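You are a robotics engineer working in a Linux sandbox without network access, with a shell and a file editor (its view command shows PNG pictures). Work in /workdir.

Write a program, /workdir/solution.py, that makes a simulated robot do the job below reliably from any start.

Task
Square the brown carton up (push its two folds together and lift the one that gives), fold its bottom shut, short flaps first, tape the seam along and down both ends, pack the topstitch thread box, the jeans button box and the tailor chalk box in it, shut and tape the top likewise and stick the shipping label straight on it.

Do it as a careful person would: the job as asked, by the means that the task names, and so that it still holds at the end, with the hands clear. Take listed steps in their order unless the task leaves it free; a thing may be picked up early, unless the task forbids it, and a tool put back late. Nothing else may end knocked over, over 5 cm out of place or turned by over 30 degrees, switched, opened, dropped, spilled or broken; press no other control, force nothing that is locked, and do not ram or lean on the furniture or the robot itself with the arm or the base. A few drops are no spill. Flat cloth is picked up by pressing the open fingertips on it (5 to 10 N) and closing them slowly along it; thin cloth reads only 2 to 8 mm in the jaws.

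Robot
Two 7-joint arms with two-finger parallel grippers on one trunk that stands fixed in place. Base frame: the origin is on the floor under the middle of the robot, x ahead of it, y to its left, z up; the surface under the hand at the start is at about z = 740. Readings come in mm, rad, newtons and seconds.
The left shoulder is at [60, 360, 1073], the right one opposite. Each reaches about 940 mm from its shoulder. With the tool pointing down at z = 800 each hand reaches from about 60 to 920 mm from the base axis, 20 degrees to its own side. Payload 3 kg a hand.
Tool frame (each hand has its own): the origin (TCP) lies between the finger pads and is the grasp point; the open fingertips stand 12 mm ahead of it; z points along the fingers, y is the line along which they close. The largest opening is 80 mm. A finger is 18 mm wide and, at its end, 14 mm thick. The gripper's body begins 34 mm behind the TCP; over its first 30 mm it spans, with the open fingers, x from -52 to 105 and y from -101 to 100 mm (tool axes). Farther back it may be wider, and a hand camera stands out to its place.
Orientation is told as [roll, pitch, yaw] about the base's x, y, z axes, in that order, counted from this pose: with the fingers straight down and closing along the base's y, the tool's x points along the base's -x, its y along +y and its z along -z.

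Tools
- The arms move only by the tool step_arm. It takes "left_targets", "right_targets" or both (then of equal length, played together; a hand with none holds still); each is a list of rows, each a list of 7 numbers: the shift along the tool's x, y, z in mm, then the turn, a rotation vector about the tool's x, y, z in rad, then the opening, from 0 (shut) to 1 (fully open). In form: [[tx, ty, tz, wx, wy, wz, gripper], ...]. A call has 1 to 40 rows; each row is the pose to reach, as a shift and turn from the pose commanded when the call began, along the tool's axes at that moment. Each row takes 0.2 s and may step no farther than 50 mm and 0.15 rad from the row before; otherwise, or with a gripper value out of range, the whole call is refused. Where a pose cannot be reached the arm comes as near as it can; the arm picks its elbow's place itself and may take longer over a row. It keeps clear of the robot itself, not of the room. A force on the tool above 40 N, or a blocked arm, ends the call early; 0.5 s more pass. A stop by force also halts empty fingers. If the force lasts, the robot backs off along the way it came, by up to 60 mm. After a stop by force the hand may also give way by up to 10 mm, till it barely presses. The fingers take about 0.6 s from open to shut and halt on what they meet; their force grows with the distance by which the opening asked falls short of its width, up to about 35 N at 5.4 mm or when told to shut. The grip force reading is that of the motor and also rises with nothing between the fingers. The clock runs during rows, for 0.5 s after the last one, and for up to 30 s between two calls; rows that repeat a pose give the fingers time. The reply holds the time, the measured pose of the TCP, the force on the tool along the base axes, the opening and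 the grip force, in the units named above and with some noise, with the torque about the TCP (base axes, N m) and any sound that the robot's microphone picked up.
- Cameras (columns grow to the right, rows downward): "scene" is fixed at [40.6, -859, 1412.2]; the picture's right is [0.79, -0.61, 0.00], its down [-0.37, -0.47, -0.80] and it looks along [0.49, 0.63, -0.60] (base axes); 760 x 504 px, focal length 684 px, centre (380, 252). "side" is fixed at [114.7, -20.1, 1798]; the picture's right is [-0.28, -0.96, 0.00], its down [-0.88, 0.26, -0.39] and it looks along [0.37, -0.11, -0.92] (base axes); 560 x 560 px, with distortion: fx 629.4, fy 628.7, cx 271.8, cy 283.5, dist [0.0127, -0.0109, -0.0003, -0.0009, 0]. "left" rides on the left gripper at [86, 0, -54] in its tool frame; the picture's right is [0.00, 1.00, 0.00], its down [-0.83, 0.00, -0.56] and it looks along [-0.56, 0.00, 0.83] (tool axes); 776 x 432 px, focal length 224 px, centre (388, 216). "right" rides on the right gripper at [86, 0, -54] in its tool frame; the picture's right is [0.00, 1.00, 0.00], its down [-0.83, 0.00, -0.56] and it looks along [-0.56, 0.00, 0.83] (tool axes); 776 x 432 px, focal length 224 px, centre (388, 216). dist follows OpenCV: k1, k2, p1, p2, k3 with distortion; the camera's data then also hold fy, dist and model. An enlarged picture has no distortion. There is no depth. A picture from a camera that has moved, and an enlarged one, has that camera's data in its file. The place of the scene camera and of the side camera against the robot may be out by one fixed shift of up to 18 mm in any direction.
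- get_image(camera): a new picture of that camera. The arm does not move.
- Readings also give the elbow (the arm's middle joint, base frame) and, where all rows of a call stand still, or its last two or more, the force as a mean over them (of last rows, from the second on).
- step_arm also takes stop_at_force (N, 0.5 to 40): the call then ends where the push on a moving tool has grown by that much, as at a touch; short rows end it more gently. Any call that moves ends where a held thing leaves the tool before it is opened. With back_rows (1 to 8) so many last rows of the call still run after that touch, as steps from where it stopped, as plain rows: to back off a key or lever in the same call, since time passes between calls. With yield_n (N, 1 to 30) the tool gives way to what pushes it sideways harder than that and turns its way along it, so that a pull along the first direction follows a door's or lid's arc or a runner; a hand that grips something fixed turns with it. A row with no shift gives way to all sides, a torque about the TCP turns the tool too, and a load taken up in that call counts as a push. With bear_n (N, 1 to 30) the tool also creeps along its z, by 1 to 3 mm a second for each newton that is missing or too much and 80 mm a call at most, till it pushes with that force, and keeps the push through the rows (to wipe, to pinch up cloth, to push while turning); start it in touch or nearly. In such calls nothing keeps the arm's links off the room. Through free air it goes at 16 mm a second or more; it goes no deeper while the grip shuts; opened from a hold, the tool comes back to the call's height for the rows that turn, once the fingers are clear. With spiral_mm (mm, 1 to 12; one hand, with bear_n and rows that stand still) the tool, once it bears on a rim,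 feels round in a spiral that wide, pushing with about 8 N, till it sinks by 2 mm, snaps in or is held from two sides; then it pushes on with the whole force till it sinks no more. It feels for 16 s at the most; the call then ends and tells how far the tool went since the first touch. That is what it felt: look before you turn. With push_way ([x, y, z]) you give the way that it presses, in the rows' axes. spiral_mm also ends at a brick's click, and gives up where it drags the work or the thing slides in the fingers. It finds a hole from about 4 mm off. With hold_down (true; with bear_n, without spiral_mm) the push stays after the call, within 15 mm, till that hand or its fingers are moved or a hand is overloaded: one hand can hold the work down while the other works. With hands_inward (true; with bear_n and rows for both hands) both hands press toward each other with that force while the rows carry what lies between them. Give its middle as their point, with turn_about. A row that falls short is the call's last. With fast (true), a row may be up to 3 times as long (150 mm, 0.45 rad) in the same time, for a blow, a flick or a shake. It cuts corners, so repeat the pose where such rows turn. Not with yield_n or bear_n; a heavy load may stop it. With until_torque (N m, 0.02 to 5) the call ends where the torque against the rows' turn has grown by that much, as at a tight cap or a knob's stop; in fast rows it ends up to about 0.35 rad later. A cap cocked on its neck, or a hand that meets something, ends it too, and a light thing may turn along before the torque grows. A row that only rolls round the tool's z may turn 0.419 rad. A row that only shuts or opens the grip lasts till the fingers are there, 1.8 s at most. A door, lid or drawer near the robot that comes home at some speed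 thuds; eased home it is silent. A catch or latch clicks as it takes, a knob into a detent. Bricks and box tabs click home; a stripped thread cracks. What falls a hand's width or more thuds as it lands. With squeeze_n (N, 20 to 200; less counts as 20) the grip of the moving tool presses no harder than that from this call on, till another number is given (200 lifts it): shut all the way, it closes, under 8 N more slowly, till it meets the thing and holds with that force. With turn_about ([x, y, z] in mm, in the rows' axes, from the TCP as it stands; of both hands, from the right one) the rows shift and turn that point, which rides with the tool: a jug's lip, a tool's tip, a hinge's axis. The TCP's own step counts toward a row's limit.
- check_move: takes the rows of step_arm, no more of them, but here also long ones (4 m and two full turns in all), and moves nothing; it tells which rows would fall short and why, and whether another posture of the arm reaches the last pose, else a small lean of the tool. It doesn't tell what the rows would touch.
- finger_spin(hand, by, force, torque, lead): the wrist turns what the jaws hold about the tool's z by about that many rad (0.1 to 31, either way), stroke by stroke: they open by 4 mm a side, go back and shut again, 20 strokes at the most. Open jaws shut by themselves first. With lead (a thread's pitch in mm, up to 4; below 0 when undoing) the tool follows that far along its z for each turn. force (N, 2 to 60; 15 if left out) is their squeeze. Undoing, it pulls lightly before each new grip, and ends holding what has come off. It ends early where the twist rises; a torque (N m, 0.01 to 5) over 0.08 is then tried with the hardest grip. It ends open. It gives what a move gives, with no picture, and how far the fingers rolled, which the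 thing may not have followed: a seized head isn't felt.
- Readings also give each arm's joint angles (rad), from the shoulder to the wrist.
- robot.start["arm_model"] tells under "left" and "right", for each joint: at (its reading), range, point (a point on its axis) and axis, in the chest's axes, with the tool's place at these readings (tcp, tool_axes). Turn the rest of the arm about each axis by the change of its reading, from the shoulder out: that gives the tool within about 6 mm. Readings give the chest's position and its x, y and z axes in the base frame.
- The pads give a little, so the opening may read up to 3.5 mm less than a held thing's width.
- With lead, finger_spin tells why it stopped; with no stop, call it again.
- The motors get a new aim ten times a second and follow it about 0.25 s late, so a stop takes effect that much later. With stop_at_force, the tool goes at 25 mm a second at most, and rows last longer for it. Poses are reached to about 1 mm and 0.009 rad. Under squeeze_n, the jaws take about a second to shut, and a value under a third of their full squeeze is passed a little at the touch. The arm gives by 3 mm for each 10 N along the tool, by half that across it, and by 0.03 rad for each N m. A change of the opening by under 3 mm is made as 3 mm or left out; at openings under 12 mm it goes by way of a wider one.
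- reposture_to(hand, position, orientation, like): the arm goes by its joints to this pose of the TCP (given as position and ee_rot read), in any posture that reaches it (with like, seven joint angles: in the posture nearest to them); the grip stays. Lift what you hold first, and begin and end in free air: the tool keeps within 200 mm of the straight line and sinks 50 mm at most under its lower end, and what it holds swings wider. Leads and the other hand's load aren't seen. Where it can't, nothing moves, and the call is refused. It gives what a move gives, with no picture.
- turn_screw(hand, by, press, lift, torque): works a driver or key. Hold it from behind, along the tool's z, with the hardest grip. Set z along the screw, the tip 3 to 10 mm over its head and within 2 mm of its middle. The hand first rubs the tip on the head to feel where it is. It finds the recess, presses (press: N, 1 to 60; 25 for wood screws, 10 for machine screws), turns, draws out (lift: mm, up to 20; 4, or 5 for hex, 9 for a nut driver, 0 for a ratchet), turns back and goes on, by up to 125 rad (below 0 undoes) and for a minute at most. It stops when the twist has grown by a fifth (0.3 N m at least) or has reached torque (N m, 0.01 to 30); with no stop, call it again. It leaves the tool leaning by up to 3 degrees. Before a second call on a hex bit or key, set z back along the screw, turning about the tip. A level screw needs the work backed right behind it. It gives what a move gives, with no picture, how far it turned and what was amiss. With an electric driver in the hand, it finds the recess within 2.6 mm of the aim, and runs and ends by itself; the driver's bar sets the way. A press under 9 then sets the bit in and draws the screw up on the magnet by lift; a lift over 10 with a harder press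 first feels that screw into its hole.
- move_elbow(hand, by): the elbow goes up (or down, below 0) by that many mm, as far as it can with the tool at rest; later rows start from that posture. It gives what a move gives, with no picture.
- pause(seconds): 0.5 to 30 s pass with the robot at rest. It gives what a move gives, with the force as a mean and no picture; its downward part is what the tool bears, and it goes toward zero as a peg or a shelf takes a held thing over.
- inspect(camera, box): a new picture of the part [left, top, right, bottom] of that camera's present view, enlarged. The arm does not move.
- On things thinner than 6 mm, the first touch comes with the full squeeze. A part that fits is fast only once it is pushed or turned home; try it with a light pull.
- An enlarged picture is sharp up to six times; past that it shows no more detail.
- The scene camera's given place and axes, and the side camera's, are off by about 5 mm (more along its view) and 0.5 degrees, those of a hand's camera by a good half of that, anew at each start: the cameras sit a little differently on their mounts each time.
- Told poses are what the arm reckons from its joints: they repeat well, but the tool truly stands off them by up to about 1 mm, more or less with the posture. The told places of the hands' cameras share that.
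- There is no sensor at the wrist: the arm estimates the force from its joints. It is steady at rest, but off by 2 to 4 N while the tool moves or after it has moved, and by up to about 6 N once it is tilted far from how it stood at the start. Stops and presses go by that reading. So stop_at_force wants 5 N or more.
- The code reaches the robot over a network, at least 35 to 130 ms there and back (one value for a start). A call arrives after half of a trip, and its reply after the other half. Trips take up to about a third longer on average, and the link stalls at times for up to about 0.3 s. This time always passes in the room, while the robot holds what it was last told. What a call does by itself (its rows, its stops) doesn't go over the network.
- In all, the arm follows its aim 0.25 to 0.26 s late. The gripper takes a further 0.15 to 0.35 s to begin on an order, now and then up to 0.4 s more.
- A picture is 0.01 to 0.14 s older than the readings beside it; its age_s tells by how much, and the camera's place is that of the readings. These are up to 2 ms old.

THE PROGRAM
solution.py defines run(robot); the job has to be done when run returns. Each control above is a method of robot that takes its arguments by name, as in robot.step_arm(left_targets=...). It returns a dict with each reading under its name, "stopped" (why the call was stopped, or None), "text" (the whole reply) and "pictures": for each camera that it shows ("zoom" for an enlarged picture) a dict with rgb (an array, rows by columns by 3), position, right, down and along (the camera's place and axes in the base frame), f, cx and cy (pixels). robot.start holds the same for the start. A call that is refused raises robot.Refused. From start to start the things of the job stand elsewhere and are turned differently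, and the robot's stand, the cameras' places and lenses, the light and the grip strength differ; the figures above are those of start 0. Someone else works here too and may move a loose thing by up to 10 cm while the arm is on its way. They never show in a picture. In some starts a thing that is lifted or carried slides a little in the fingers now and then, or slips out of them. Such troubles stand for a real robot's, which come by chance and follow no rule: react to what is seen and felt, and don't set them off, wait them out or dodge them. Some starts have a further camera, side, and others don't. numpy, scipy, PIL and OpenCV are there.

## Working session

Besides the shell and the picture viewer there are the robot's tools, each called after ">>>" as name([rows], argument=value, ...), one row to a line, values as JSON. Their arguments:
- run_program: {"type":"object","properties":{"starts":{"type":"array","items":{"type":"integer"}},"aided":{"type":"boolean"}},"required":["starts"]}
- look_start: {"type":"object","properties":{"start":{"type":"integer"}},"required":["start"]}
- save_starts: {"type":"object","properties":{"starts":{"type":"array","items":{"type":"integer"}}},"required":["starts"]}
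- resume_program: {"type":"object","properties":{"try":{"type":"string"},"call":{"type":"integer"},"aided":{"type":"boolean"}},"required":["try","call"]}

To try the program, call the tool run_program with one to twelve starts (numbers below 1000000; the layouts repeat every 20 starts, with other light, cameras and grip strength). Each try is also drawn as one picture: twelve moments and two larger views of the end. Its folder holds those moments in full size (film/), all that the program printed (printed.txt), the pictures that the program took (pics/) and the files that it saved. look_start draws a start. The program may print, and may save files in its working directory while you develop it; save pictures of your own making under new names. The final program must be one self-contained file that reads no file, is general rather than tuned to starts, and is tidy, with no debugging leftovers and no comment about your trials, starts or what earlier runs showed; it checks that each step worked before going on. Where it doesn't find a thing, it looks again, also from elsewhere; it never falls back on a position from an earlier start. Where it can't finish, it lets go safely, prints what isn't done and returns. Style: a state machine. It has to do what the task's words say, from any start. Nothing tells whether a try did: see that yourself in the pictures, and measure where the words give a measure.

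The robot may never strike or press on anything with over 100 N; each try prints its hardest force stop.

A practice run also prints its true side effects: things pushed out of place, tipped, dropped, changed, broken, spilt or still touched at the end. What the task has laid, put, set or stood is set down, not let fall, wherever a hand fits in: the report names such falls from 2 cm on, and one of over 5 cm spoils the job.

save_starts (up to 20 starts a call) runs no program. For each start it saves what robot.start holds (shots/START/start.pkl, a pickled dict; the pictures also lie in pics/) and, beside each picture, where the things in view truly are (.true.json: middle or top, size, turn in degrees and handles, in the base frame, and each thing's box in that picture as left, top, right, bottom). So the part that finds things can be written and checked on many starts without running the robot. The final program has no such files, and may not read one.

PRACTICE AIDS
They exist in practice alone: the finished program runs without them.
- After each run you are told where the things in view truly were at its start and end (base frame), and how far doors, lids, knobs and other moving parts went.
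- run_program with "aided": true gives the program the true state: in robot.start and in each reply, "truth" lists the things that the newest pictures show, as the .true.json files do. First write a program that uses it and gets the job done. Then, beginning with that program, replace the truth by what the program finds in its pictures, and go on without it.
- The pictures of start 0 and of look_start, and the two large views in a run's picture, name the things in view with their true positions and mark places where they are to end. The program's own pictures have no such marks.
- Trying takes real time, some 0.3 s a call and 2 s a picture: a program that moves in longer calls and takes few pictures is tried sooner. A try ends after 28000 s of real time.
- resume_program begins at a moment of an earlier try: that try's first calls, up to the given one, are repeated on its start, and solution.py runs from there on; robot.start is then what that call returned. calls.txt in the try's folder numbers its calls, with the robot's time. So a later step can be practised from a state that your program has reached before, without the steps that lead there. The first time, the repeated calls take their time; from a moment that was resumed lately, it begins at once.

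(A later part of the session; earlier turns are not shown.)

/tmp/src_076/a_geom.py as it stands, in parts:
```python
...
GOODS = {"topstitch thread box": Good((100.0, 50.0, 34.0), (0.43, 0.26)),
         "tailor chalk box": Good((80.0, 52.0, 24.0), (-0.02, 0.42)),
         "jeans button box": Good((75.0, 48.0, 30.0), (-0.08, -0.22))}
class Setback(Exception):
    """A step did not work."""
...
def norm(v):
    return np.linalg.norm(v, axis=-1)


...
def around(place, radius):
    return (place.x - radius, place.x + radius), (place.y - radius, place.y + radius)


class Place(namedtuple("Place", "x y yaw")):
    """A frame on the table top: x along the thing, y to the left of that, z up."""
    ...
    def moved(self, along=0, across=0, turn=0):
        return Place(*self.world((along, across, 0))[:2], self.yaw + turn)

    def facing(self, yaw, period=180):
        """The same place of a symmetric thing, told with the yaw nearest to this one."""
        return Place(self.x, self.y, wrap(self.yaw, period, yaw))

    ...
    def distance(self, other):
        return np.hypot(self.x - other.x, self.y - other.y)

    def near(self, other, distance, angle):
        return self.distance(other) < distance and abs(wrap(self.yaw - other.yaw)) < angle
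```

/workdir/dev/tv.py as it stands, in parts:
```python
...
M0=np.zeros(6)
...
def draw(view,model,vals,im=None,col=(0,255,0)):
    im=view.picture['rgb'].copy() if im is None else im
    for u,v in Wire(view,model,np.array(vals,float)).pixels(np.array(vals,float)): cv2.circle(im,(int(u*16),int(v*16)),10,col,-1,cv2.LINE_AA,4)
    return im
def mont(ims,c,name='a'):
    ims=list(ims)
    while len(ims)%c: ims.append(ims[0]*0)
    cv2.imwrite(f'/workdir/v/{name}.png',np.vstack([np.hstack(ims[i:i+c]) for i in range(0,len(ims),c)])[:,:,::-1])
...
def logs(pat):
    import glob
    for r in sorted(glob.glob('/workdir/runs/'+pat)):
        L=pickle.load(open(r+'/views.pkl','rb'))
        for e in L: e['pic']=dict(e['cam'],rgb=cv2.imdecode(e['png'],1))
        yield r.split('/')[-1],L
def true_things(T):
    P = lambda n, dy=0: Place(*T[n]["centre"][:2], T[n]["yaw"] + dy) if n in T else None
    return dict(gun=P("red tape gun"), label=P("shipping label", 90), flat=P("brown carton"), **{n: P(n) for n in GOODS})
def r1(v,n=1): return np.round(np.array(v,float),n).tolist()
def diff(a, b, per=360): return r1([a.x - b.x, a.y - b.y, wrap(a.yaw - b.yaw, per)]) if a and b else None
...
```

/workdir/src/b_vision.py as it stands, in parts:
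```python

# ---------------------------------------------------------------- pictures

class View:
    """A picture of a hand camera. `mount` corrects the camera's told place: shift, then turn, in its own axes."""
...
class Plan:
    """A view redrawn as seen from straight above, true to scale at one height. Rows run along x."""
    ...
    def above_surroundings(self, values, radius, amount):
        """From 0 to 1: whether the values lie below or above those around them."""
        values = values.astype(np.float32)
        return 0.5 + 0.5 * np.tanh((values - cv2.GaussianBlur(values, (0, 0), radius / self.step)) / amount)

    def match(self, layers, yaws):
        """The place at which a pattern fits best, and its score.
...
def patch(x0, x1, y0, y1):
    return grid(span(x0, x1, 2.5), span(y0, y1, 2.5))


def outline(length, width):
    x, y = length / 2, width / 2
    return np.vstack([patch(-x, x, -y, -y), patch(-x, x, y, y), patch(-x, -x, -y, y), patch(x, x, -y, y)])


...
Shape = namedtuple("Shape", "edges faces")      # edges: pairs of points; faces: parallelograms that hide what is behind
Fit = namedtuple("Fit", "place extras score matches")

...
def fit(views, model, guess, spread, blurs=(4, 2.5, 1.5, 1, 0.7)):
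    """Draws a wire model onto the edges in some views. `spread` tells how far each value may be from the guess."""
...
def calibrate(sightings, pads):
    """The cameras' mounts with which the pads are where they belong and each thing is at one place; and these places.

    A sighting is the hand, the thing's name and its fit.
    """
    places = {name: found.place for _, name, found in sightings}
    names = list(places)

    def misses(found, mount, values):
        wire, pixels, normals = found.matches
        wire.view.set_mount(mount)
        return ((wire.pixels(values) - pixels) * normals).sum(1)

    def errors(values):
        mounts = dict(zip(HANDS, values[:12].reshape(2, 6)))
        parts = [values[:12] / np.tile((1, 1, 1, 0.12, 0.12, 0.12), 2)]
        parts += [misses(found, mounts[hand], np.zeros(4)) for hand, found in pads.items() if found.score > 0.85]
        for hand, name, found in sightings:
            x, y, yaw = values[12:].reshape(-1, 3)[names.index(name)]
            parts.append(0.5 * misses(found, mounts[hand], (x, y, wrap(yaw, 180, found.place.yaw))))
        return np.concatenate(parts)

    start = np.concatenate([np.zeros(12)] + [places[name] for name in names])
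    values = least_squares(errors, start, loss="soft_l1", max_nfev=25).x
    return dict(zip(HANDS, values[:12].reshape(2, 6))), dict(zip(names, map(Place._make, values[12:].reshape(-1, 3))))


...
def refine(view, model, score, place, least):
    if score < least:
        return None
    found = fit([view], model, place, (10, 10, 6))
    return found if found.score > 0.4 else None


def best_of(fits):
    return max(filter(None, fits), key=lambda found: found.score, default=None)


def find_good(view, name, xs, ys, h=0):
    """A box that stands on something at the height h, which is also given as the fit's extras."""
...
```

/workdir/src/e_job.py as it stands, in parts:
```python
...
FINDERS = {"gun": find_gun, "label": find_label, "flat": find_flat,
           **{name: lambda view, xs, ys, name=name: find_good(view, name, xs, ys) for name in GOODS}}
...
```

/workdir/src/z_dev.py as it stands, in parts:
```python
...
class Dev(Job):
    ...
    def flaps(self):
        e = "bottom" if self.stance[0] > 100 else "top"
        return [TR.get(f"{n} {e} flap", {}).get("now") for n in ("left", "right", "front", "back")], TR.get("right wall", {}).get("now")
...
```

```bash
cd /workdir; cat dev/rp.py; python3 dev/rp.py 080_start63 144 163 r; python3 dev/rp.py 080_start59 276 292 r; ls dev; sed -n 1,60p dev/mock.py
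```

```text
import pickle,sys,numpy as np
np.set_printoptions(suppress=True,linewidth=200)
R=pickle.load(open(f'/workdir/runs/{sys.argv[1]}/replies.pkl','rb')); h={'l':'left','r':'right'}[sys.argv[4]]
for r in R:
    if int(sys.argv[2])<=r['n']<=int(sys.argv[3]) and h+'_position' in r: print(r['n'],r['control'][:5],r['clock'],np.rint(r[h+'_position']).astype(int),np.rint(np.degrees(r[h+'_ee_rot'])).astype(int),np.rint(r[h+'_ft_force']).astype(int),r[h+'_grip_width'],np.round(r[h+'_joint angles'],1) if len(sys.argv)>5 else '')
144 step_ 297.5 [ 603 -203 1093] [ 34  69 -39] [ 7  1 -6] 23.4 
145 step_ 301.1 [ 616 -198 1102] [ -31   70 -101] [4 0 2] 22.1 
146 step_ 302.4 [ 616 -198 1101] [ -31   70 -101] [3 1 3] 22.1 
147 step_ 306.8 [ 616 -198 1101] [ -31   70 -101] [4 1 3] 22.1 
148 step_ 315.4 [ 398 -273 1110] [ 51  64 -23] [4 1 6] 22.1 
149 step_ 316.3 [ 386 -277 1110] [ 53  63 -21] [3 1 4] 22.1 
150 step_ 318.9 [ 386 -277 1110] [ 53  63 -22] [3 2 5] 22.1 
151 step_ 320.9 [ 386 -278 1110] [ 53  63 -22] [4 0 3] 22.1 
152 step_ 329.4 [ 269 -317 1049] [75 39 -4] [ 4  0 -6] 22.1 
153 step_ 331.0 [ 279 -313 1049] [75 40 -4] [ 0  0 -5] 22.4 
154 pause 332.2 [ 279 -314 1049] [75 40 -4] [ 0  0 -6] 22.4 
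155 step_ 332.9 [ 281 -313 1049] [75 40 -4] [ 0 -1 -5] 22.8 
156 pause 334.1 [ 281 -313 1049] [75 40 -4] [ 0 -1 -6] 22.8 
157 step_ 334.9 [ 282 -312 1049] [75 40 -4] [ 0 -1 -6] 23.1 
158 pause 336.0 [ 282 -312 1049] [75 40 -4] [ 0 -1 -6] 23.1 
159 step_ 338.4 [ 284 -313 1017] [75 40 -4] [ 0  0 -5] 23.4 
160 step_ 341.9 [ 287 -311 1043] [ 64  56 -12] [ 2  0 -6] 22.8 
161 step_ 344.9 [ 413 -447 1114] [ 36  69 -37] [ 3  1 -6] 22.1 
162 step_ 350.4 [ 467 -645  813] [  0 -17   5] [ 1  0 -5] 22.1 
163 step_ 351.4 [ 467 -645  784] [  0 -17   5] [ 1  0 -5] 22.1 
276 step_ 558.8 [ 607 -235 1054] [ 34  69 -43] [ 7 -2 -2] 22.0 
277 pause 559.9 [ 607 -235 1054] [ 34  69 -43] [ 7 -2 -2] 22.0 
278 step_ 560.9 [ 604 -236 1054] [ 35  69 -42] [ 7  1 -2] 22.0 
279 pause 562.1 [ 604 -236 1054] [ 35  69 -42] [ 7  1 -2] 22.0 
280 step_ 564.8 [ 600 -237 1093] [ 35  69 -42] [ 7 -1 -3] 22.4 
281 step_ 568.4 [ 610 -234 1100] [ -31   70 -105] [ 3 -3  8] 22.0 
282 step_ 569.7 [ 610 -234 1100] [ -31   70 -105] [ 3 -3  8] 22.0 
283 step_ 574.1 [ 610 -234 1100] [ -31   70 -105] [ 2 -1  6] 22.0 
284 step_ 582.7 [ 386 -292 1110] [ 50  64 -29] [ 3 -1  9] 22.0 
285 step_ 583.6 [ 376 -295 1109] [ 52  63 -27] [ 1 -3  7] 22.0 
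286 step_ 586.2 [ 376 -295 1109] [ 52  63 -27] [ 1 -3  7] 22.0 
287 step_ 588.1 [ 376 -296 1109] [ 52  63 -27] [ 1 -4  6] 22.0 
288 step_ 596.7 [ 255 -326 1048] [75 40 -8] [ 0 -1 -2] 22.0 
289 step_ 598.3 [ 264 -324 1049] [75 41 -8] [-3 -4 -3] 22.4 
290 pause 599.4 [ 264 -324 1049] [75 41 -8] [-3 -4 -3] 22.4 
291 step_ 601.8 [ 266 -323 1017] [75 40 -8] [-2 -3 -2] 22.8 
292 step_ 605.5 [ 273 -321 1043] [ 63  55 -17] [ 2 -1 -2] 22.8 
build
c1.py
col.py
e1.py
e10.py
e11.py
e12.py
e13.py
e14.py
e15.py
e16.py
e17.py
e18.py
e19.py
e2.py
e20.py
e21.py
e22.py
e23.py
e24.py
e25.py
e26.py
e27.py
e28.py
e29.py
e3.py
e30.py
e31.py
e32.py
e4.py
e5.py
e6.py
e7.py
e8.py
e9.py
flap.py
g1.py
g2.py
g3.py
g4.py
g5.py
g6.py
g7.py
gunf.py
ik1.py
ik2.py
ik3.py
ik4.py
ik5.py
ik6.py
ik7.py
lay.py
lay2.py
lib0.py
mk
mock.py
mock_more.py
mont
ortho.py
rp.py
show.py
sub
t1.py
t10.py
t11.py
t2.py
t20.py
t21.py
t22.py
t23.py
t24.py
t25.py
t26.py
t27.py
t28.py
t29.py
t3.py
t30.py
t31.py
t32.py
t33.py
t34.py
t35.py
t36.py
t37.py
t38.py
t39.py
t4.py
t40.py
t41.py
t42.py
t43.py
t44.py
t5.py
t6.py
t7.py
t8.py
t9.py
tv.py
x1.py
x2.py
x3.py
x4.py
x5.py
x6.py
x7.py
x8.py
x9.py
# runs solution.py against a kinematic mock with scripted perception; catches Python errors. args: layout [fail-probability seed]
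import pickle,sys,os,json,numpy as np,random,io,contextlib
src=open('/workdir/solution.py').read(); G={}; exec(src,G); globals().update(G)
LAY={s%20:{k:Place(*map(float,v)) for k,v in l.items()} for s,l in pickle.load(open('/workdir/data/lay.pkl','rb')).items()}
S0=pickle.load(open('/workdir/shots/7/start.pkl','rb')); os.makedirs('/tmp/mock',exist_ok=True); os.chdir('/tmp/mock')
TRUE=list({e['name']:e for e in pickle.load(open('/workdir/runs/065_start7/views.pkl','rb'))[-1]['truth'].values()}.values())
def trial(lay,P,seed):
    rnd=random.Random(seed); L=dict(LAY[lay]); W=dict(angle=2,short=0,long=0,tape=False); job=[None]
    class Robot:
        class Refused(Exception): pass
        start=dict(S0)
        def __init__(s): s.r={k:v for k,v in S0.items() if k!='pictures'}; s.r.update(text='',stopped=None)
        def rep(s,**k): return {**s.r,'text':'heard: rip' if rnd.random()<.0 else '','truth':TRUE,**k}
        def set(s,h,p,R): s.r[h+'_position']=list(p); s.r[h+'_ee_rot']=Rotation.from_matrix(R@down(0)).as_euler('xyz')
        def step_arm(s,**a):
            for h in HANDS:
                rows=a.get(h+'_targets')
                if not rows: continue
                assert len(rows)<=40; prev=np.zeros(6)
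                for r in np.array(rows):
                    assert norm(r[:3]-prev[:3])<=50.01 and norm(rotvec(Rotation.from_rotvec(prev[3:6]).as_matrix().T@Rotation.from_rotvec(r[3:6]).as_matrix()))<=.1501,(r,prev); prev=r
                R=Rotation.from_euler('xyz',s.r[h+'_ee_rot']).as_matrix()@down(0)
                s.set(h,s.r[h+'_position']+R@r[:3],R@Rotation.from_rotvec(r[3:6]).as_matrix())
                j=job[0]; fr=sys._getframe(); names=[]
                while fr: names.append(fr.f_code.co_name); nm=fr.f_locals.get('name'); names+=[nm] if isinstance(nm,str) else []; fr=fr.f_back
                if r[6]>0: s.r[h+'_grip_width']=80*r[6]
                elif 'take' in names or 'label' in names:
                    s.r[h+'_grip_width']=22 if 'take_gun' in names else next((GOODS[n].size[1] for n in names if n in GOODS),0.4 if 'label' in names else 3)
            if rnd.random()<P: return s.rep(stopped='x',text=rnd.choice(['stopped','the held thing left the tool']))
            if a.get('stop_at_force') and ('square_up' in names and len(a)==2 and a['stop_at_force']==6): return s.rep(stopped='t',text='as much as was asked')
            return s.rep()
        def reposture_to(s,hand,position,orientation,like): s.set(hand,position,Rotation.from_euler('xyz',orientation).as_matrix()@down(0)); return s.rep()
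        def pause(s,seconds): return s.rep()
        def get_image(s,camera): return s.rep(pictures={camera:S0['pictures'][camera]})
        def inspect(s,camera,box): return s.rep(pictures={'zoom':S0['pictures'][camera]})
    class Wi: share=1
    F=lambda p: None if rnd.random()<3*P else Fit(p,[],.9,[Wi])
    init=Job.__init__
    def spy(self,r): init(self,r); job[0]=self
    G['Job'].__init__=spy
    def cur(n): return job[0].things.get(n,L[n])
    for n in FINDERS: G['FINDERS'][n]=lambda *a,n=n,**k:F(cur(n))
    def progress(state,**new):
        if rnd.random()>3*P and state in CALLED: W.update(new); CALLED.discard(state)
    CALLED=set()
    def lying(*a):
        progress('square_up',angle=90); return None if rnd.random()<3*P else Lying(cur('flat'),W['angle'],.9)
    def carton(views,guess,stance):
        progress('turn_over',short=0,long=0,tape=False); progress('flare',long=-40); progress('short_flaps',short=96); progress('long_flaps',long=52)
        return None if rnd.random()<3*P else Carton(guess,0,(W['short'],)*2,(W['long'],)*2,.9)
    def sealed(views,guess,stance): return None if rnd.random()<3*P else Carton(guess,0,(90,90),(90,90),.9)
    pause=Arms.pause
    def sp(self,seconds=.6):
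        if seconds>2: CALLED.add(sys._getframe(1).f_code.co_name)
        pause(self,seconds)
    G['Arms'].pause=sp
    to=Job.turn_over
    def turn(self): r=to(self); W.update(short=0,long=0); return r
    G['Job'].turn_over=turn
    G.update(find_table=lambda v:L['table'],find_leaflet=lambda *a:L.get('leaflet'),find_pads=lambda *a:None,calibrate=lambda s,p:({h:np.zeros(6) for h in HANDS},{n:f.place for _,n,f in s}),
```

```bash
cd /workdir; cat dev/t41.py; python3 dev/rp.py 080_start64 366 377 l q; python3 - <<'EOF'
import pickle
S=pickle.load(open('/workdir/runs/080_start64/snap.pkl','rb'))
print(S[max(k for k in S if k<=367)][:1500])
EOF
sed -n 1,50p dev/ik5.py
```

```text
exec(open('/workdir/dev/t23.py').read().split('for s,l in LAY')[0])
HULL=np.vstack([np.insert(np.vstack([circle(36,10,55,16),circle(139,-49,14,8),[(152,-60),(127,-10)]]),2,h,1) for h in (0,56)]+[grid((-151,-21),(-27,-5),(13,43))])
def gunpts(p): 
    R=p.R@GUN_GRIP.R.T; return (HULL-GUN_GRIP.p)@R.T+p.p
for s,l in LAY.items():
  if sys.argv[1:] and str(s%20) not in sys.argv[1:]: continue
  j=Job.__new__(Job); j.carton_place=None; j.table=l['table']; j.things={k:v for k,v in l.items() if k not in('table','flat','gun')}; j.gun_home=l['gun']; out=[]
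  places = [Place(j.table.x + x, max(j.table.y + y, -790), 5) for x, y in grid(span(180, 330, 15), (105, 125))]
  park,_=roomiest(places,GUN_ROOM,j.blocks(),lambda place: 0.05 * place.distance(Place(500, -800, 0)))
  for st in (BOTTOM_UP,UPRIGHT):
    j.stance=st
    if st==UPRIGHT: [j.things.pop(n) for n in GOODS]
    j.choose_work_place(); W=j.work_place; gw=lambda t:gun_way(st,t)
    w=placed([gw(t) for t in TAPE_CUT[-1:]+TAPE_RETREAT],W)+only('right',at(park,shifted(GUN_GRIP,45*Z)))
    a=Arms.__new__(Arms); a.aim={'right':w[0]['right']._replace(opening=0)}; w=list(a.steps(w[1:],120,20))
    q=np.array(TAPE_POSTURE); bad=[]; mm=(9,); ow=(999,); low=999; cl=999; sh=999
    ok,m,Q=sweep(K['right'],[(p.p,p.R) for p in (placed([gw(t)],W)[0]['right'] for t in TAPE_APPROACH+TAPE_TOP+TAPE_NEAR_CORNER+TAPE_CUT)],q); q=Q[-1]
    for i,way in enumerate(w):
        p=way['right']; ok,m,Q=sweep(K['right'],[(p.p,p.R)],q); q=Q[-1]; mm=min(mm,(round(float(m[0]),2),int(m[1]),i)); ow=min(ow,own(caps(K['right'],q,False))[:1])
        if not ok: bad.append(i)
        P=np.vstack([gunpts(p),hand_points(p)]); low=min(low,P[:,2].min()-740); cl=min(cl,clearance(P,[Block(W,226,157,st.top)]+j.blocks())) if i>1 else cl
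        sh=min(sh,norm((p.p+p.R@GUN_GRIP.R.T@(HANDLE_END-GUN_GRIP.p))[:2]-(90,-325)))
    out+=['low',round(low),'cl',round(cl),'sh',round(sh),mm,ow[0],bad[:2],'|']
  lab=l['label']; hv=look_pose(lab.world((0,0,75)),lab.yaw,56,240); R=label_hold(42); un=at(lab,Pose(vec(12-57,0,75)-12*R[:,2]+vec(11,0,170),R))
  print(s%20,*out,'lab',round(reach_left('left',hv)),round(reach_left('left',un)),flush=True)
367 step_ 801.4 [ 422  290 1120] [0 2 0] [0 0 0] 80.0 [ 0.2 -0.6  0.   2.5  0.   1.3  0.2]
368 repos 804.0 [ 422  290 1120] [0 2 0] [ 1  1 -2] 80.0 [ 0.2 -0.6  0.   2.5  0.   1.3  0.2]
369 repos 805.9 [ 414 -134 1173] [  0 -15 -60] [ 3  0 -2] 80.0 [ 0.9 -0.   0.   1.9  0.   1.  -0.1]
372 repos 809.0 [ 414 -133 1173] [  0 -15 -60] [ 3 -1 -2] 80.0 [ 0.9 -0.   0.   1.9  0.   1.  -0.1]
374 repos 810.8 [ 481  201 1120] [0 0 0] [ 1  1 -1] 80.0 [ 0.3 -0.3  0.   2.3  0.   1.2  0.4]
377 pause 812.4 [ 481  200 1120] [0 0 0] [ 1  1 -1] 80.0 [ 0.3 -0.3  0.   2.3  0.   1.2  0.4]
('label',{'table':Place(339.0,-931.0,0.0),'gun_home':Place(624.6664371180718,-630.2907026764026,22.485339022993656),'gun_park':Place(519.0,-790.0,5.0),'squaring_place':Place(495.8628283453411,-299.7664537921148,-104.02166731094735),'work_place':Place(490.0,-270.0,18.0),'things':{'label':Place(723.7123144532584,-49.13839596199057,-150.93577340365866),'gun':Place(519.0,-790.0,5.0)},'held':{},'astray':set([]),'stance':Stance(51.0,104.0),'flap_angles':np.array([[90, 90], [90, 90]]),'tape_laid':True,'packed':['topstitch thread box','tailor chalk box','jeans button box'],'floor':91.70000000000005,'carton_place':Place(495.3007836284715,-275.35324961376614,18.392467161159402),'state':'label'},{'left':np.array([0.1621032862122924, 0.3335069744849543, 6.717358501018701, -0.4144058868074346, -0.038053739138115605, 0.2076203521688792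]),'right':np.array([0.852427009941468, 1.1802499166108467, 0.7224410298529983, -0.13027425851937727, -0.41089909538670605, -0.9955310867064452])},{'left':Pose(np.array([422.1, 290.4, 1120.6]),np.array([[-0.9993875625234886, 6.998566255154225e-05, -0.03499278461865032], [-6.776263578034403e-21, 0.9999980000006667, 0.0019999986666669333], [0.0349928546043362, 0.0019987737925304936, -0.9993855637490299]]),80),'right':Pose(np.array([679.7, -286.7, 1056.5]),np.array([[0.8235018889286417, -0.5240443416872761, -0.2173066194953767], [-0.5066996300801451, -0.8516909814865655, 0.1337084774092308], [-0.2551472590634734, 1.3877787807814457e-17, -0.9669022061162116]]),80
exec(open('/workdir/dev/col.py').read())
import sys
S={'left':1,'right':-1}
def best(h,P,gun=False,n=8):
    k=K[h]; out=[]
    for q in k.all(*P[0],n=n)[:4]:
        if q[1]<-0.45 and abs(q[2])>1.5: continue
        ok,m,Q=sweep(k,P,q,0.35)
        if ok: out.append((float(m[0]),int(m[1]),Q))
    return max(out,key=lambda o:o[0]) if out else None
def two(name,W):
    r={h:best(h,[w[h] for w in W]) for h in S}
    if not all(r.values()): print('  ',name,'FAIL',[h for h in r if not r[h]]); return
    cl=min(clear(caps(K['left'],a),caps(K['right'],b)) for a,b in zip(r['left'][2],r['right'][2]))
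    print('  ',name,[r[h][:2] for h in S],cl,min(own(caps(K[h],q)) for h in S for q in r[h][2]),[r1(r[h][2][0]) for h in S] if len(sys.argv)>3 else '')
for sg in eval(sys.argv[1]):
  for C in eval(sys.argv[2]):
    C=V(*C,0); e1=rot(Z,sg)@X; e2=np.cross(Z,e1); print(sg,C)
    for zt in (913,838):
        W=[]
        for a in (0,60,110,163):
            t=np.interp(a,[110,160],[30,8]); r=np.interp(a,[0,90,160],[55,48,36]); w={}
            for h,s in S.items():
                R=rot(e2,s*t)@down(sg-90); w[h]=(flap_pose(C+Z*zt+e1*s*111.5,e1*s,a,r,R),R)
            W.append(w)
        two('short%d'%zt,W)
    Rs={'left':rot(e1,-32)@down(sg-90),'right':rot(e1,32)@down(sg+90)}
    two('long',[{h:(long_pose(C+Z*917+e2*s*77,e2*s,a,52,Rs[h]),Rs[h]) for h,s in S.items()} for a in (0,50,95)])
    for zt in (919,844):
        T=C+Z*zt; P=[gun_pose(T+e1*x+Z*z,e2,l) for x,z,l in((150,-40,-10),(127,13,-10),(80,13,-10),(-110,13,25),(-134,6,48),(-128,-45,48),(-150,-45,36))]
        r=best('right',P)
        H1=(T-e1*55+Z*12,down(sg)); Rl=rot(e1,-20)@down(sg-90); H2=(T+e1*10+e2*70+Z*14,Rl)
        l1=best('left',[H1]); l2=best('left',[H2])
        if r and l1 and l2: print('   tape',zt,r[:2],min(own(caps(K['right'],q,True)) for q in r[2]),l1[:2],min(clear(caps(K['left'],l1[2][0]),caps(K['right'],q,True)) for q in r[2][:3]),min(clear(caps(K['left'],l2[2][0]),caps(K['right'],q,True)) for q in r[2][3:]))
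        else: print('   tape FAIL',bool(r),bool(l1),bool(l2))
    W=turn_ways(C+Z*890,C+Z*850,sg,sg,1,40,tilt=12,n=4); two('turn+',W)
    R=rot(e1,-15)@down(sg+90); r=best('left',[(C+Z*1000,R),(C+Z*780,R)]); print('   pack',r and r[:2])
```

```bash
cd /workdir; cat > dev/t45.py <<'EOF'
exec(open('/workdir/dev/tv.py').read())
F={"gun": find_gun, "label": find_label, "flat": find_flat, **{name: lambda view, xs, ys, name=name: find_good(view, name, xs, ys) for name in GOODS}}
ST=[(250,920),(250,330),(260,830),(230,600),(330,700),(330,450)]
ims=[]
for r,L in logs(sys.argv[1]):
    L=[e for e in L if e['state']=='survey' and e['table'] and round(e['pic']['f'])!=224 or e['state']=='survey' and e['table'] and e['hand']=='left']
    T=true_things(L[-1]['truth']); tab=Place(*L[0]['table']); print(r)
    for e,pt in zip(L,ST):
        v=View(e['pic'],M0,80); xs,ys=around(tab.moved(*pt),330); xs=(tab.x-60,xs[1]); ys=(max(ys[0],tab.y-30),min(ys[1],tab.y+1230))
        out=[]; im=e['pic']['rgb'].copy()
        for n,f in F.items():
            g=f(v,xs,ys)
            if g:
                d=diff(g.place,T[n],180 if n in GOODS else 360); out.append('%s %s s%.2f sh%.2f'%(n[:5],r1(d,0),g.score,g.matches[0].share))
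                if max(map(abs,d))>10: im=draw(v,g.matches[0].model,g.place,im)
        print('  ',e['n'],e['hand'],out); ims.append(cv2.resize(im,(620,345)))
mont(ims,3)
EOF
python3 dev/t45.py '080_start6[48]'
```

```text
080_start64
   7 left ['label [-2.0, -1.0, 0.0] s0.79 sh1.00', 'topst [-4.0, -0.0, 0.0] s0.99 sh1.00', 'tailo [-5.0, -1.0, -0.0] s0.96 sh1.00', 'jeans [-5.0, -2.0, 0.0] s0.84 sh1.00']
   9 right ['gun [-1.0, -1.0, -0.0] s0.88 sh0.88', 'label [77.0, -507.0, -27.0] s0.50 sh1.00', 'flat [145.0, -264.0, 180.0] s0.58 sh1.00']
   13 left ['label [6.0, 6.0, 0.0] s0.79 sh1.00', 'topst [2.0, 6.0, 0.0] s0.99 sh1.00', 'tailo [1.0, 5.0, 0.0] s0.91 sh1.00', 'jeans [1.0, 4.0, 0.0] s0.86 sh1.00']
   16 right ['label [-14.0, 8.0, -90.0] s0.74 sh0.46', 'flat [0.0, -2.0, -0.0] s0.92 sh0.96', 'jeans [-1.0, 0.0, 0.0] s0.72 sh0.76']
080_start68
   9 left ['label [-8.0, -1.0, 0.0] s0.93 sh1.00', 'topst [-1.0, -2.0, 1.0] s0.90 sh1.00', 'tailo [-0.0, -3.0, -0.0] s0.99 sh1.00', 'jeans [-1.0, -0.0, 0.0] s0.82 sh1.00']
   11 right ['gun [2.0, 1.0, -0.0] s0.80 sh0.88', 'flat [-22.0, -298.0, -180.0] s0.55 sh1.00']
   15 left ['label [-2.0, -1.0, 0.0] s0.99 sh1.00', 'topst [-2.0, -2.0, 1.0] s0.99 sh1.00', 'tailo [-1.0, -4.0, -0.0] s0.99 sh1.00', 'jeans [-0.0, -1.0, 0.0] s0.96 sh1.00']
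   18 right ['flat [1.0, 32.0, 0.0] s0.59 sh1.00', 'jeans [-1.0, 2.0, 0.0] s0.85 sh1.00']
```

View /workdir/v/a.png

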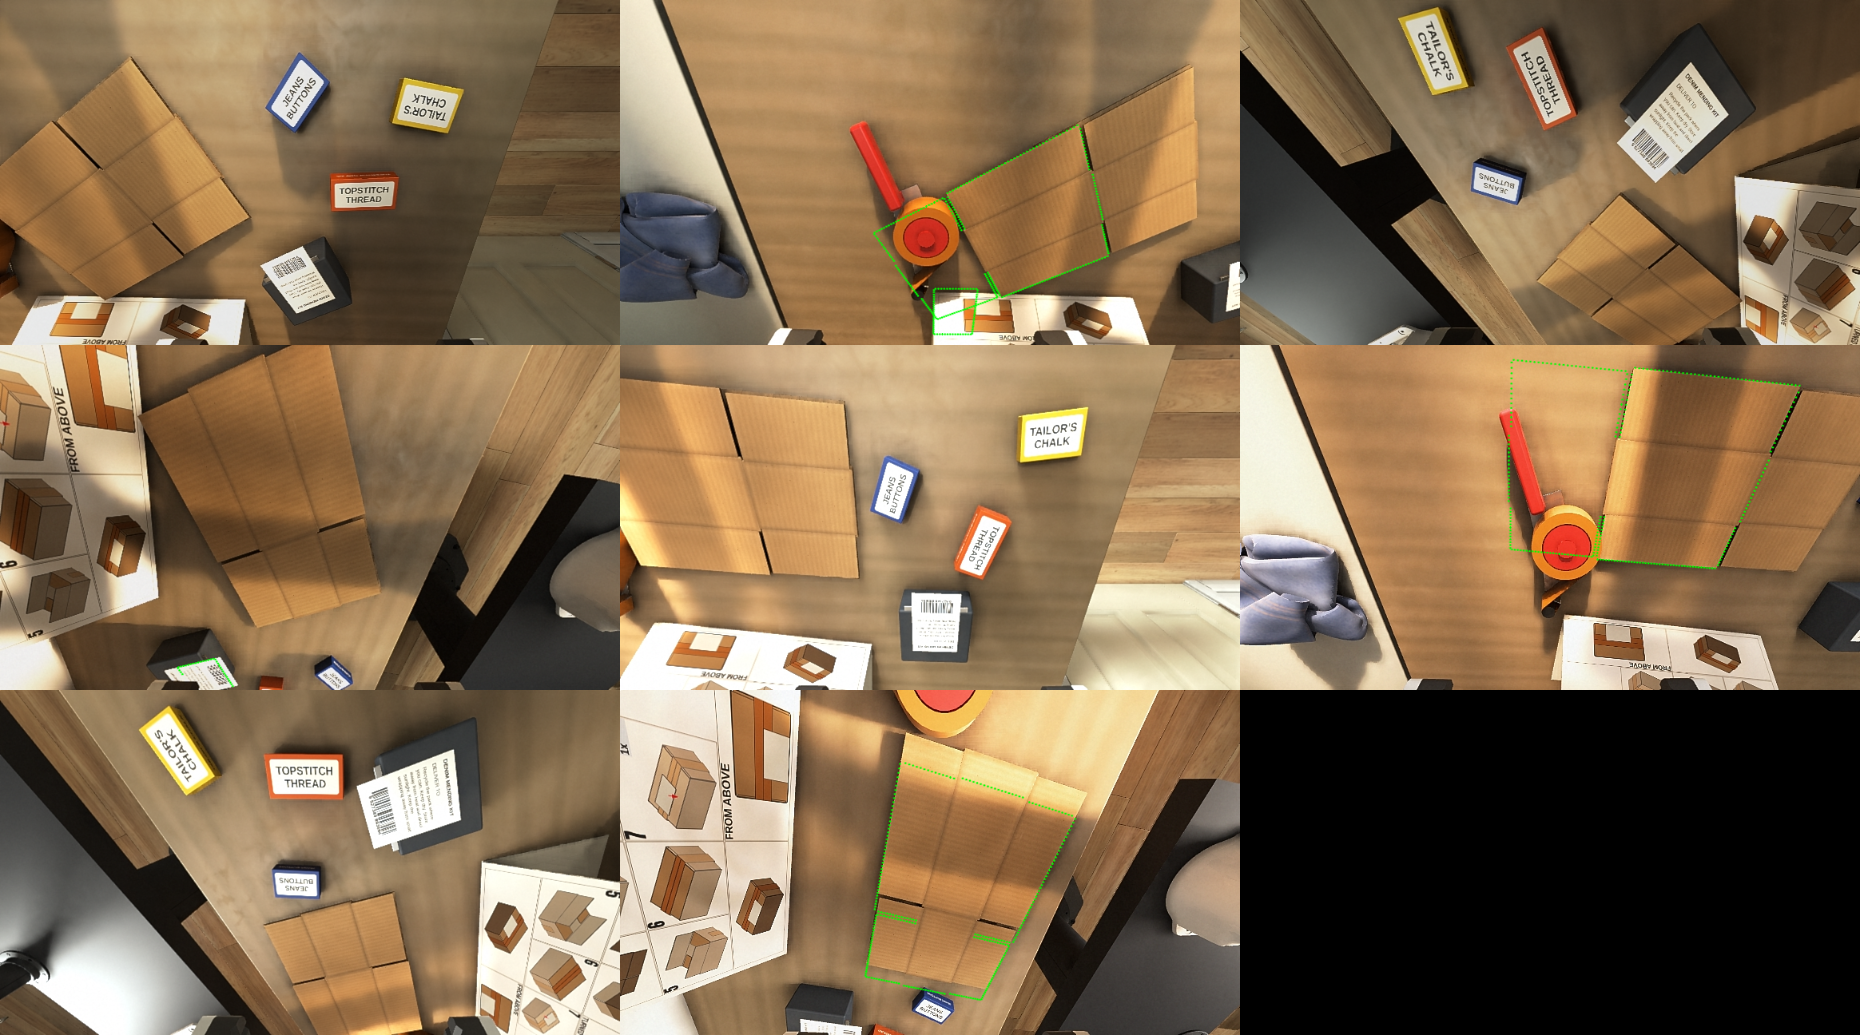

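```bash
cd /workdir; cat > dev/t46.py <<'EOF'
exec(open('/workdir/dev/tv.py').read())
from multiprocessing import Pool
import glob
ST=[(250,920),(250,330),(260,830),(230,600),(330,700),(330,450)]
def old(view, xs, ys):
    plan = Plan(view, xs, ys, 10, 3)
    card = plan.above_surroundings(plan.chroma.sum(-1) + 0.25 * plan.log[..., 1], 9, 0.03)
    layers = [(card, outline(354, 240)), (1 - card, outline(380, 264))]
    score, place = plan.match(layers, range(0, 180, 2))
    return best_of(refine(view, flat_model, score, place.moved(turn=turn).moved(-75), 0.55) for turn in (0, 180)),score
def new(view, xs, ys):
    plan = Plan(view, xs, ys, 10, 3)
    size = norm(norm(np.stack(np.gradient(np.dstack([plan.log, 2 * plan.chroma]), axis=(0, 1)), -1))).astype(np.float32)
    size = np.maximum(0, size - cv2.medianBlur(size, 5))
    edges = cv2.GaussianBlur(cv2.dilate(size ** 2 / (size ** 2 + 0.03 ** 2), np.ones((2, 2))), (0, 0), 0.7)
    slots = np.vstack([patch(-36, -36, 56, 120), patch(-36, -36, -120, -56)])
    score, place = plan.match([(edges, outline(366, 251)), (edges, slots)], range(0, 360, 2))
    return refine(view, flat_model, score, place.moved(-75), 0.0),score
def job(r):
    out=[]
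    for r,L in logs(r):
        A=[e for e in L if e['state']=='survey' and e['table'] and (round(e['pic']['f'])!=224 or e['hand']=='left')]
        if not A: continue
        T=true_things(A[-1]['truth'])['flat']; tab=Place(*A[0]['table'])
        for k,(e,pt) in enumerate(zip(A[:4],ST)):
            v=View(e['pic'],M0,80); xs,ys=around(tab.moved(*pt),330); xs=(tab.x-60,xs[1]); ys=(max(ys[0],tab.y-30),min(ys[1],tab.y+1230))
            s=''
            for f in (old,new):
                g,sc=f(v,xs,ys); d=g and diff(g.place,T); s+=' | %.2f '%sc+('---------' if not g else '%s %.2f/%.1f'%('ok ' if max(map(abs,d))<10 else 'BAD',g.score,g.matches[0].share))
            out.append(s)
        return r+'\n   '+'   '.join(out)
rs=[p.split('/')[-1] for pat in sys.argv[1:] for p in sorted(glob.glob('/workdir/runs/'+pat))]
with Pool(2) as P: print('\n'.join(map(str,P.map(job,rs))))
EOF
time python3 dev/t46.py '080*' '076*'
```

```text
080_start59
    | 0.62 --------- | 0.52 ---------    | 0.71 BAD 0.58/1.0 | 0.64 BAD 0.57/1.0    | 0.64 --------- | 0.55 BAD 0.47/1.0    | 0.86 ok  0.85/0.9 | 0.80 ok  0.85/0.9
080_start60
    | 0.62 --------- | 0.54 ---------    | 0.67 --------- | 0.44 BAD 0.53/0.7    | 0.66 --------- | 0.65 BAD 0.45/1.0    | 0.89 ok  0.95/1.0 | 0.79 ok  0.95/1.0
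080_start61
    | 0.60 --------- | 0.48 ---------    | 0.67 --------- | 0.51 ok  0.90/0.7    | 0.66 BAD 0.44/1.0 | 0.55 BAD 0.43/1.0    | 0.78 ok  0.88/0.9 | 0.74 ok  0.88/0.9
080_start62
    | 0.67 --------- | 0.55 BAD 0.44/1.0    | 0.66 --------- | 0.51 ---------    | 0.69 BAD 0.45/1.0 | 0.62 BAD 0.45/1.0    | 0.97 ok  0.83/1.0 | 0.78 ok  0.83/1.0
080_start63
    | 0.68 BAD 0.45/1.0 | 0.58 ---------    | 0.70 BAD 0.52/1.0 | 0.64 BAD 0.52/1.0    | 0.72 --------- | 0.59 BAD 0.44/1.0    | 0.95 ok  0.93/1.0 | 0.79 ok  0.94/1.0
080_start64
    | 0.62 --------- | 0.51 ---------    | 0.70 BAD 0.58/1.0 | 0.63 BAD 0.53/1.0    | 0.66 --------- | 0.57 ok  0.80/0.8    | 0.91 ok  0.92/1.0 | 0.81 ok  0.92/1.0
080_start67
    | 0.64 --------- | 0.63 BAD 0.43/1.0    | 0.72 BAD 0.46/1.0 | 0.63 BAD 0.47/1.0    | 0.65 --------- | 0.57 BAD 0.40/0.9    | 0.80 ok  0.58/0.9 | 0.61 ok  0.58/0.9
080_start68
    | 0.69 --------- | 0.53 BAD 0.40/1.0    | 0.74 BAD 0.55/1.0 | 0.66 BAD 0.54/1.0    | 0.69 --------- | 0.58 ok  0.97/0.8    | 0.80 BAD 0.59/1.0 | 0.80 ok  0.95/1.0
080_start69
    | 0.60 --------- | 0.50 ---------    | 0.67 --------- | 0.63 BAD 0.59/0.7    | 0.65 --------- | 0.60 ---------    | 0.84 ok  0.89/0.9 | 0.74 ok  0.89/0.9
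080_start74
    | 0.62 --------- | 0.47 ---------    | 0.67 --------- | 0.64 ---------    | 0.61 --------- | 0.61 ---------    | 0.89 ok  0.66/1.0 | 0.79 ok  0.66/1.0
080_start75
    | 0.59 --------- | 0.55 ---------    | 0.67 --------- | 0.43 ---------    | 0.63 --------- | 0.59 ---------    | 0.96 ok  0.80/1.0 | 0.82 ok  0.80/1.0
080_start77
    | 0.67 --------- | 0.61 ---------    | 0.67 --------- | 0.46 ---------    | 0.78 ok  0.93/1.0 | 0.68 ok  0.93/1.0    | 0.96 ok  0.94/1.0 | 0.83 ok  0.94/1.0
076_start14
    | 0.63 --------- | 0.45 ---------    | 0.70 BAD 0.57/1.0 | 0.65 BAD 0.59/1.0    | 0.60 --------- | 0.60 BAD 0.45/1.0    | 0.92 ok  0.76/1.0 | 0.87 ok  0.75/1.0
076_start18
    | 0.60 --------- | 0.56 ---------    | 0.65 --------- | 0.50 BAD 0.42/0.7    | 0.71 BAD 0.47/1.0 | 0.66 BAD 0.46/1.0    | 0.80 ok  0.81/1.0 | 0.79 ok  0.82/1.0
076_start45
    | 0.65 --------- | 0.59 ---------    | 0.66 --------- | 0.47 ---------    | 0.71 --------- | 0.61 ok  0.86/0.8    | 0.88 ok  0.87/1.0 | 0.77 ok  0.87/1.0
076_start50
    | 0.64 --------- | 0.54 ---------    | 0.71 BAD 0.50/1.0 | 0.65 BAD 0.50/1.0    | 0.68 --------- | 0.57 BAD 0.42/1.0    | 0.89 ok  0.91/1.0 | 0.75 ok  0.91/1.0
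076_start51
    | 0.62 --------- | 0.54 ok  0.77/1.0    | 0.67 --------- | 0.45 ok  0.73/1.0    | 0.94 ok  0.95/1.0 | 0.77 ok  0.95/1.0    | 0.92 ok  0.61/1.0 | 0.80 ok  0.62/1.0
076_start52
    | 0.62 --------- | 0.51 ---------    | 0.72 BAD 0.42/1.0 | 0.65 BAD 0.57/1.0    | 0.67 BAD 0.52/1.0 | 0.68 BAD 0.52/1.0    | 0.78 ok  0.93/0.9 | 0.74 ok  0.93/0.9
076_start53
    | 0.61 --------- | 0.52 ---------    | 0.74 BAD 0.58/1.0 | 0.66 BAD 0.50/1.0    | 0.70 --------- | 0.60 BAD 0.40/0.8    | 0.95 ok  0.93/1.0 | 0.79 ok  0.93/1.0
076_start55
    | 0.60 --------- | 0.55 ---------    | 0.67 --------- | 0.45 ---------    | 0.64 --------- | 0.61 ---------    | 0.84 ok  0.49/1.0 | 0.70 ok  0.50/1.0
076_start56
    | 0.60 --------- | 0.43 ---------    | 0.73 BAD 0.49/1.0 | 0.71 BAD 0.53/1.0    | 0.62 --------- | 0.53 ok  0.88/0.7    | 0.90 ok  0.87/1.0 | 0.85 ok  0.87/1.0
076_start57
    | 0.65 --------- | 0.57 ---------    | 0.68 --------- | 0.45 ---------    | 0.75 --------- | 0.64 ok  0.58/1.0    | 0.97 ok  0.91/1.0 | 0.79 ok  0.91/1.0
real	1m23.738s
user	2m31.804s
sys	0m1.057s
```

```bash
cd /workdir; python3 - <<'EOF'
s=open('dev/t46.py').read()
s=s.replace('''def new(view, xs, ys):
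    plan = Plan(view, xs, ys, 10, 3)''','''def new(view, xs, ys):
    plan = Plan(view, xs, np.add(ys, (-250, 250)), 10, 3)''').replace("for f in (old,new)","for f in (new,)").replace("r+'\\n   '+'   '.join(out)","r+' '.join(out)")
open('dev/t46.py','w').write(s)
EOF
time python3 dev/t46.py '080*' '076*' '072*'
```

```text
080_start59 | 0.63 ok  0.82/0.7  | 0.81 ok  0.95/0.9  | 0.65 ok  0.94/0.7  | 0.80 ok  0.85/0.9
080_start60 | 0.59 ok  0.96/0.6  | 0.60 ok  0.96/0.5  | 0.74 ok  0.74/0.8  | 0.81 ok  0.95/1.0
080_start61 | 0.58 ok  0.96/0.6  | 0.68 ok  0.90/0.7  | 0.65 ok  0.96/0.7  | 0.75 ok  0.89/0.9
080_start62 | 0.69 ok  0.78/0.8  | 0.76 ok  0.81/0.8  | 0.73 ok  0.77/0.9  | 0.78 ok  0.83/1.0
080_start63 | 0.71 ok  0.90/0.8  | 0.78 ok  0.94/0.9  | 0.71 ok  0.94/0.8  | 0.81 ok  0.94/1.0
080_start64 | 0.69 ok  0.62/0.9  | 0.86 ok  0.94/1.0  | 0.67 ok  0.80/0.8  | 0.82 ok  0.92/1.0
080_start67 | 0.70 ok  0.93/0.8  | 0.65 BAD 0.47/1.0  | 0.63 ok  0.83/0.7  | 0.63 ok  0.59/0.9
080_start68 | 0.73 ok  0.73/0.8  | 0.77 ok  0.91/0.9  | 0.71 ok  0.97/0.8  | 0.81 ok  0.95/1.0
080_start69 | 0.61 ok  0.69/0.7  | 0.76 ok  0.88/0.9  | 0.64 ok  0.59/0.7  | 0.73 ok  0.90/0.9
080_start74 | 0.68 ok  0.89/0.6  | 0.70 ok  0.59/0.8  | 0.72 BAD 0.71/0.8  | 0.79 ok  0.66/1.0
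080_start75 | 0.56 ok  0.75/0.6  | 0.60 ok  0.92/0.6  | 0.63 ok  0.48/0.8  | 0.83 ok  0.80/1.0
080_start77 | 0.81 ok  0.93/0.9  | 0.75 ok  0.91/0.8  | 0.77 ok  0.93/1.0  | 0.82 ok  0.94/1.0
076_start14 | 0.63 ok  0.98/0.6  | 0.76 ok  0.84/0.8  | 0.73 ok  0.97/0.8  | 0.87 ok  0.76/1.0
076_start18 | 0.59 ok  0.94/0.5  | 0.61 ok  0.87/0.5  | 0.72 ok  0.89/0.8  | 0.80 ok  0.82/1.0
076_start45 | 0.71 ok  0.93/0.7  | 0.70 ok  0.92/0.7  | 0.71 ok  0.85/0.8  | 0.78 ok  0.87/1.0
076_start50 | 0.67 ok  0.76/0.8  | 0.72 ok  0.88/0.9  | 0.64 ok  0.59/0.8  | 0.75 ok  0.91/1.0
076_start51 | 0.84 ok  0.76/1.0  | 0.81 ok  0.73/1.0  | 0.78 ok  0.95/1.0  | 0.79 ok  0.61/1.0
076_start52 | 0.65 ok  0.94/0.7  | 0.81 ok  0.92/1.0  | 0.68 BAD 0.53/1.0  | 0.73 ok  0.93/0.9
076_start53 | 0.70 ok  0.91/0.7  | 0.77 ok  0.89/1.0  | 0.68 ok  0.97/0.8  | 0.79 ok  0.93/1.0
076_start55 | 0.68 ok  0.83/0.8  | 0.64 ok  0.51/0.8  | 0.68 ok  0.75/0.9  | 0.71 ok  0.50/1.0
076_start56 | 0.64 ok  0.97/0.6  | 0.77 ok  0.78/0.9  | 0.66 ok  0.89/0.7  | 0.84 ok  0.87/1.0
076_start57 | 0.80 ok  0.68/1.0  | 0.77 ok  0.92/0.9  | 0.75 ok  0.58/1.0  | 0.79 ok  0.90/1.0
072_start14 | 0.63 ok  0.96/0.6  | 0.77 ok  0.77/0.8  | 0.73 ok  0.97/0.8  | 0.86 ok  0.65/1.0
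072_start18 | 0.59 ok  0.94/0.5  | 0.61 ok  0.85/0.6  | 0.72 ok  0.91/0.8  | 0.79 ok  0.83/1.0
072_start41 | 0.58 ok  0.65/0.6  | 0.71 ok  0.85/0.8  | 0.60 ok  0.58/0.7  | 0.74 ok  0.89/0.9
072_start43 | 0.73 ok  0.94/0.8  | 0.78 ok  0.88/0.9  | 0.65 ok  0.92/0.8  | 0.82 ok  0.95/1.0
072_start44 | 0.71 ok  0.76/0.9  | 0.79 ok  0.63/1.0  | 0.72 ok  0.95/0.8  | 0.77 ok  0.84/0.9
072_start45 | 0.71 ok  0.93/0.7  | 0.70 ok  0.91/0.7  | 0.72 ok  0.88/0.8  | 0.77 ok  0.86/1.0
072_start46 | 0.71 ok  0.79/0.8  | 0.66 ok  0.68/0.9  | 0.66 ok  0.80/0.8  | 0.71 ok  0.62/1.0
072_start49 | 0.62 ok  0.62/0.7  | 0.83 ok  0.88/1.0  | 0.62 ok  0.57/0.7  | 0.75 ok  0.90/0.9
real	1m29.377s
user	2m45.:00s
sys	0m1.167s
```

```bash
cd /workdir; dev/sub <<'EOF'
@@ b_vision
<<<<
def find_flat(view, xs, ys):
....
for turn in (0, 180))
====
def find_flat(view, xs, ys):
    """The flat carton, by its outline and the slots between its flaps. It may reach out of the range of y."""
    plan = Plan(view, xs, np.add(ys, (-250, 250)), 10, 3)
    edges = plan.sharp_edges()
    slots = np.vstack([patch(-36, -36, 56, 120), patch(-36, -36, -120, -56)])
    score, place = plan.match([(edges, outline(366, 251)), (edges, slots)], range(0, 360, 2))
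    return refine(view, flat_model, score, place.moved(-75), 0.5)
>>>>
<<<<
    def match(self, layers, yaws):
====
    def sharp_edges(self):
        """From 0 to 1. The soft edges of shadows count for little."""
        slopes = np.stack(np.gradient(np.dstack([self.log, 2 * self.chroma]), axis=(0, 1)), -1)
        size = norm(norm(slopes)).astype(np.float32)
        size = np.maximum(0, size - cv2.medianBlur(size, 5))
        return cv2.GaussianBlur(cv2.dilate(size ** 2 / (size ** 2 + 0.03 ** 2), np.ones((2, 2))), (0, 0), 0.7)

    def match(self, layers, yaws):
>>>>
<<<<
    flat = best_of(find_flat(view, *around(guess.moved(75), 330)) for view in views)
====
    middle = guess.moved(75)
    flat = best_of(find_flat(view, around(middle, 330)[0], around(middle, 100)[1]) for view in views)
>>>>
<<<<
def calibrate(sightings, pads):
    """The cameras' mounts with which the pads are where they belong and each thing is at one place; and these places.

    A sighting is the hand, the thing's name and its fit.
    """
====
def agreeing(sightings):
    """Of the sightings of one thing, those that bear one another out best."""
    groups = [[other for other in sightings if other.fit.place.facing(one.fit.place.yaw).near(one.fit.place, 20, 8)]
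              for one in sightings]
    return max(groups, key=lambda group: sum(each.fit.score ** 2 * each.fit.matches[0].share for each in group))


def calibrate(sightings, pads):
    """The cameras' mounts with which the pads are where they belong and each thing is at one place; and the places."""
>>>>
<<<<
Fit = namedtuple("Fit", "place extras score matches")
====
Fit = namedtuple("Fit", "place extras score matches")
Sighting = namedtuple("Sighting", "hand name fit")
>>>>
@@ e_job
<<<<
            sightings += [(hand, name, found) for name, find in FINDERS.items() if (found := find(view, xs, ys))]
====
            fits = {name: find(view, xs, ys) for name, find in FINDERS.items()}
            sightings += [Sighting(hand, name, found) for name, found in fits.items() if found]
>>>>
<<<<
        best = {name: found.place for _, name, found in sorted(sightings, key=lambda s: s[2].score * s[2].matches[0].share)}
....
found.place.distance(best[name]) < 20]
====
        if missing := set(FINDERS) - {each.name for each in sightings}:
            raise Setback(f"not found: {', '.join(missing)}")
        sightings = sum((agreeing([each for each in sightings if each.name == name]) for name in FINDERS), [])
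>>>>
<<<<
            if count >= 4 and {name for _, name, _ in sightings} == set(FINDERS):
====
            if count >= 4 and {each.name for each in sightings if each.fit.score > 0.6} == set(FINDERS):
>>>>
EOF
ls runs/080_start64/pics | head -8; ls shots | tr '\n' ' '; python3 -c "
import json;print(json.load(open('/workdir/start0/pics/000_left.json')))"
```

```text
000_left.json
000_left.png
000_right.json
000_right.png
000_scene.json
000_scene.png
000_side.json
000_side.png
0 1 10 11 12 13 14 15 16 17 18 19 2 3 4 5 6 7 8 9 {'position': [539.8, 126.7, 1092.4], 'right': [-0.0017, 1.0, 0.0002], 'down': [0.8268, 0.0014, 0.5625], 'along': [0.5625, 0.0011, -0.8268], 'f': 224.5, 'cx': 388.0, 'cy': 216.0, 'age_s': 0.076}
```

>>> save_starts(starts=[59,60,61,62,63,64,67,68,69,74,75,77])

```text
shots/59: start.pkl, pics/000_scene.true.json, pics/000_right.true.json, pics/000_left.true.json, pics/000_side.true.json
shots/60: start.pkl, pics/000_scene.true.json, pics/000_right.true.json, pics/000_left.true.json, pics/000_side.true.json
shots/61: start.pkl, pics/000_scene.true.json, pics/000_right.true.json, pics/000_left.true.json, pics/000_side.true.json
shots/62: start.pkl, pics/000_scene.true.json, pics/000_right.true.json, pics/000_left.true.json, pics/000_side.true.json
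shots/63: start.pkl, pics/000_scene.true.json, pics/000_right.true.json, pics/000_left.true.json, pics/000_side.true.json
shots/64: start.pkl, pics/000_scene.true.json, pics/000_right.true.json, pics/000_left.true.json, pics/000_side.true.json
shots/67: start.pkl, pics/000_scene.true.json, pics/000_right.true.json, pics/000_left.true.json, pics/000_side.true.json
shots/68: start.pkl, pics/000_scene.true.json, pics/000_right.true.json, pics/000_left.true.json, pics/000_side.true.json
shots/69: start.pkl, pics/000_scene.true.json, pics/000_right.true.json, pics/000_left.true.json, pics/000_side.true.json
shots/74: start.pkl, pics/000_scene.true.json, pics/000_right.true.json, pics/000_left.true.json, pics/000_side.true.json
shots/75: start.pkl, pics/000_scene.true.json, pics/000_right.true.json, pics/000_left.true.json, pics/000_side.true.json
shots/77: start.pkl, pics/000_scene.true.json, pics/000_right.true.json, pics/000_left.true.json, pics/000_side.true.json
```

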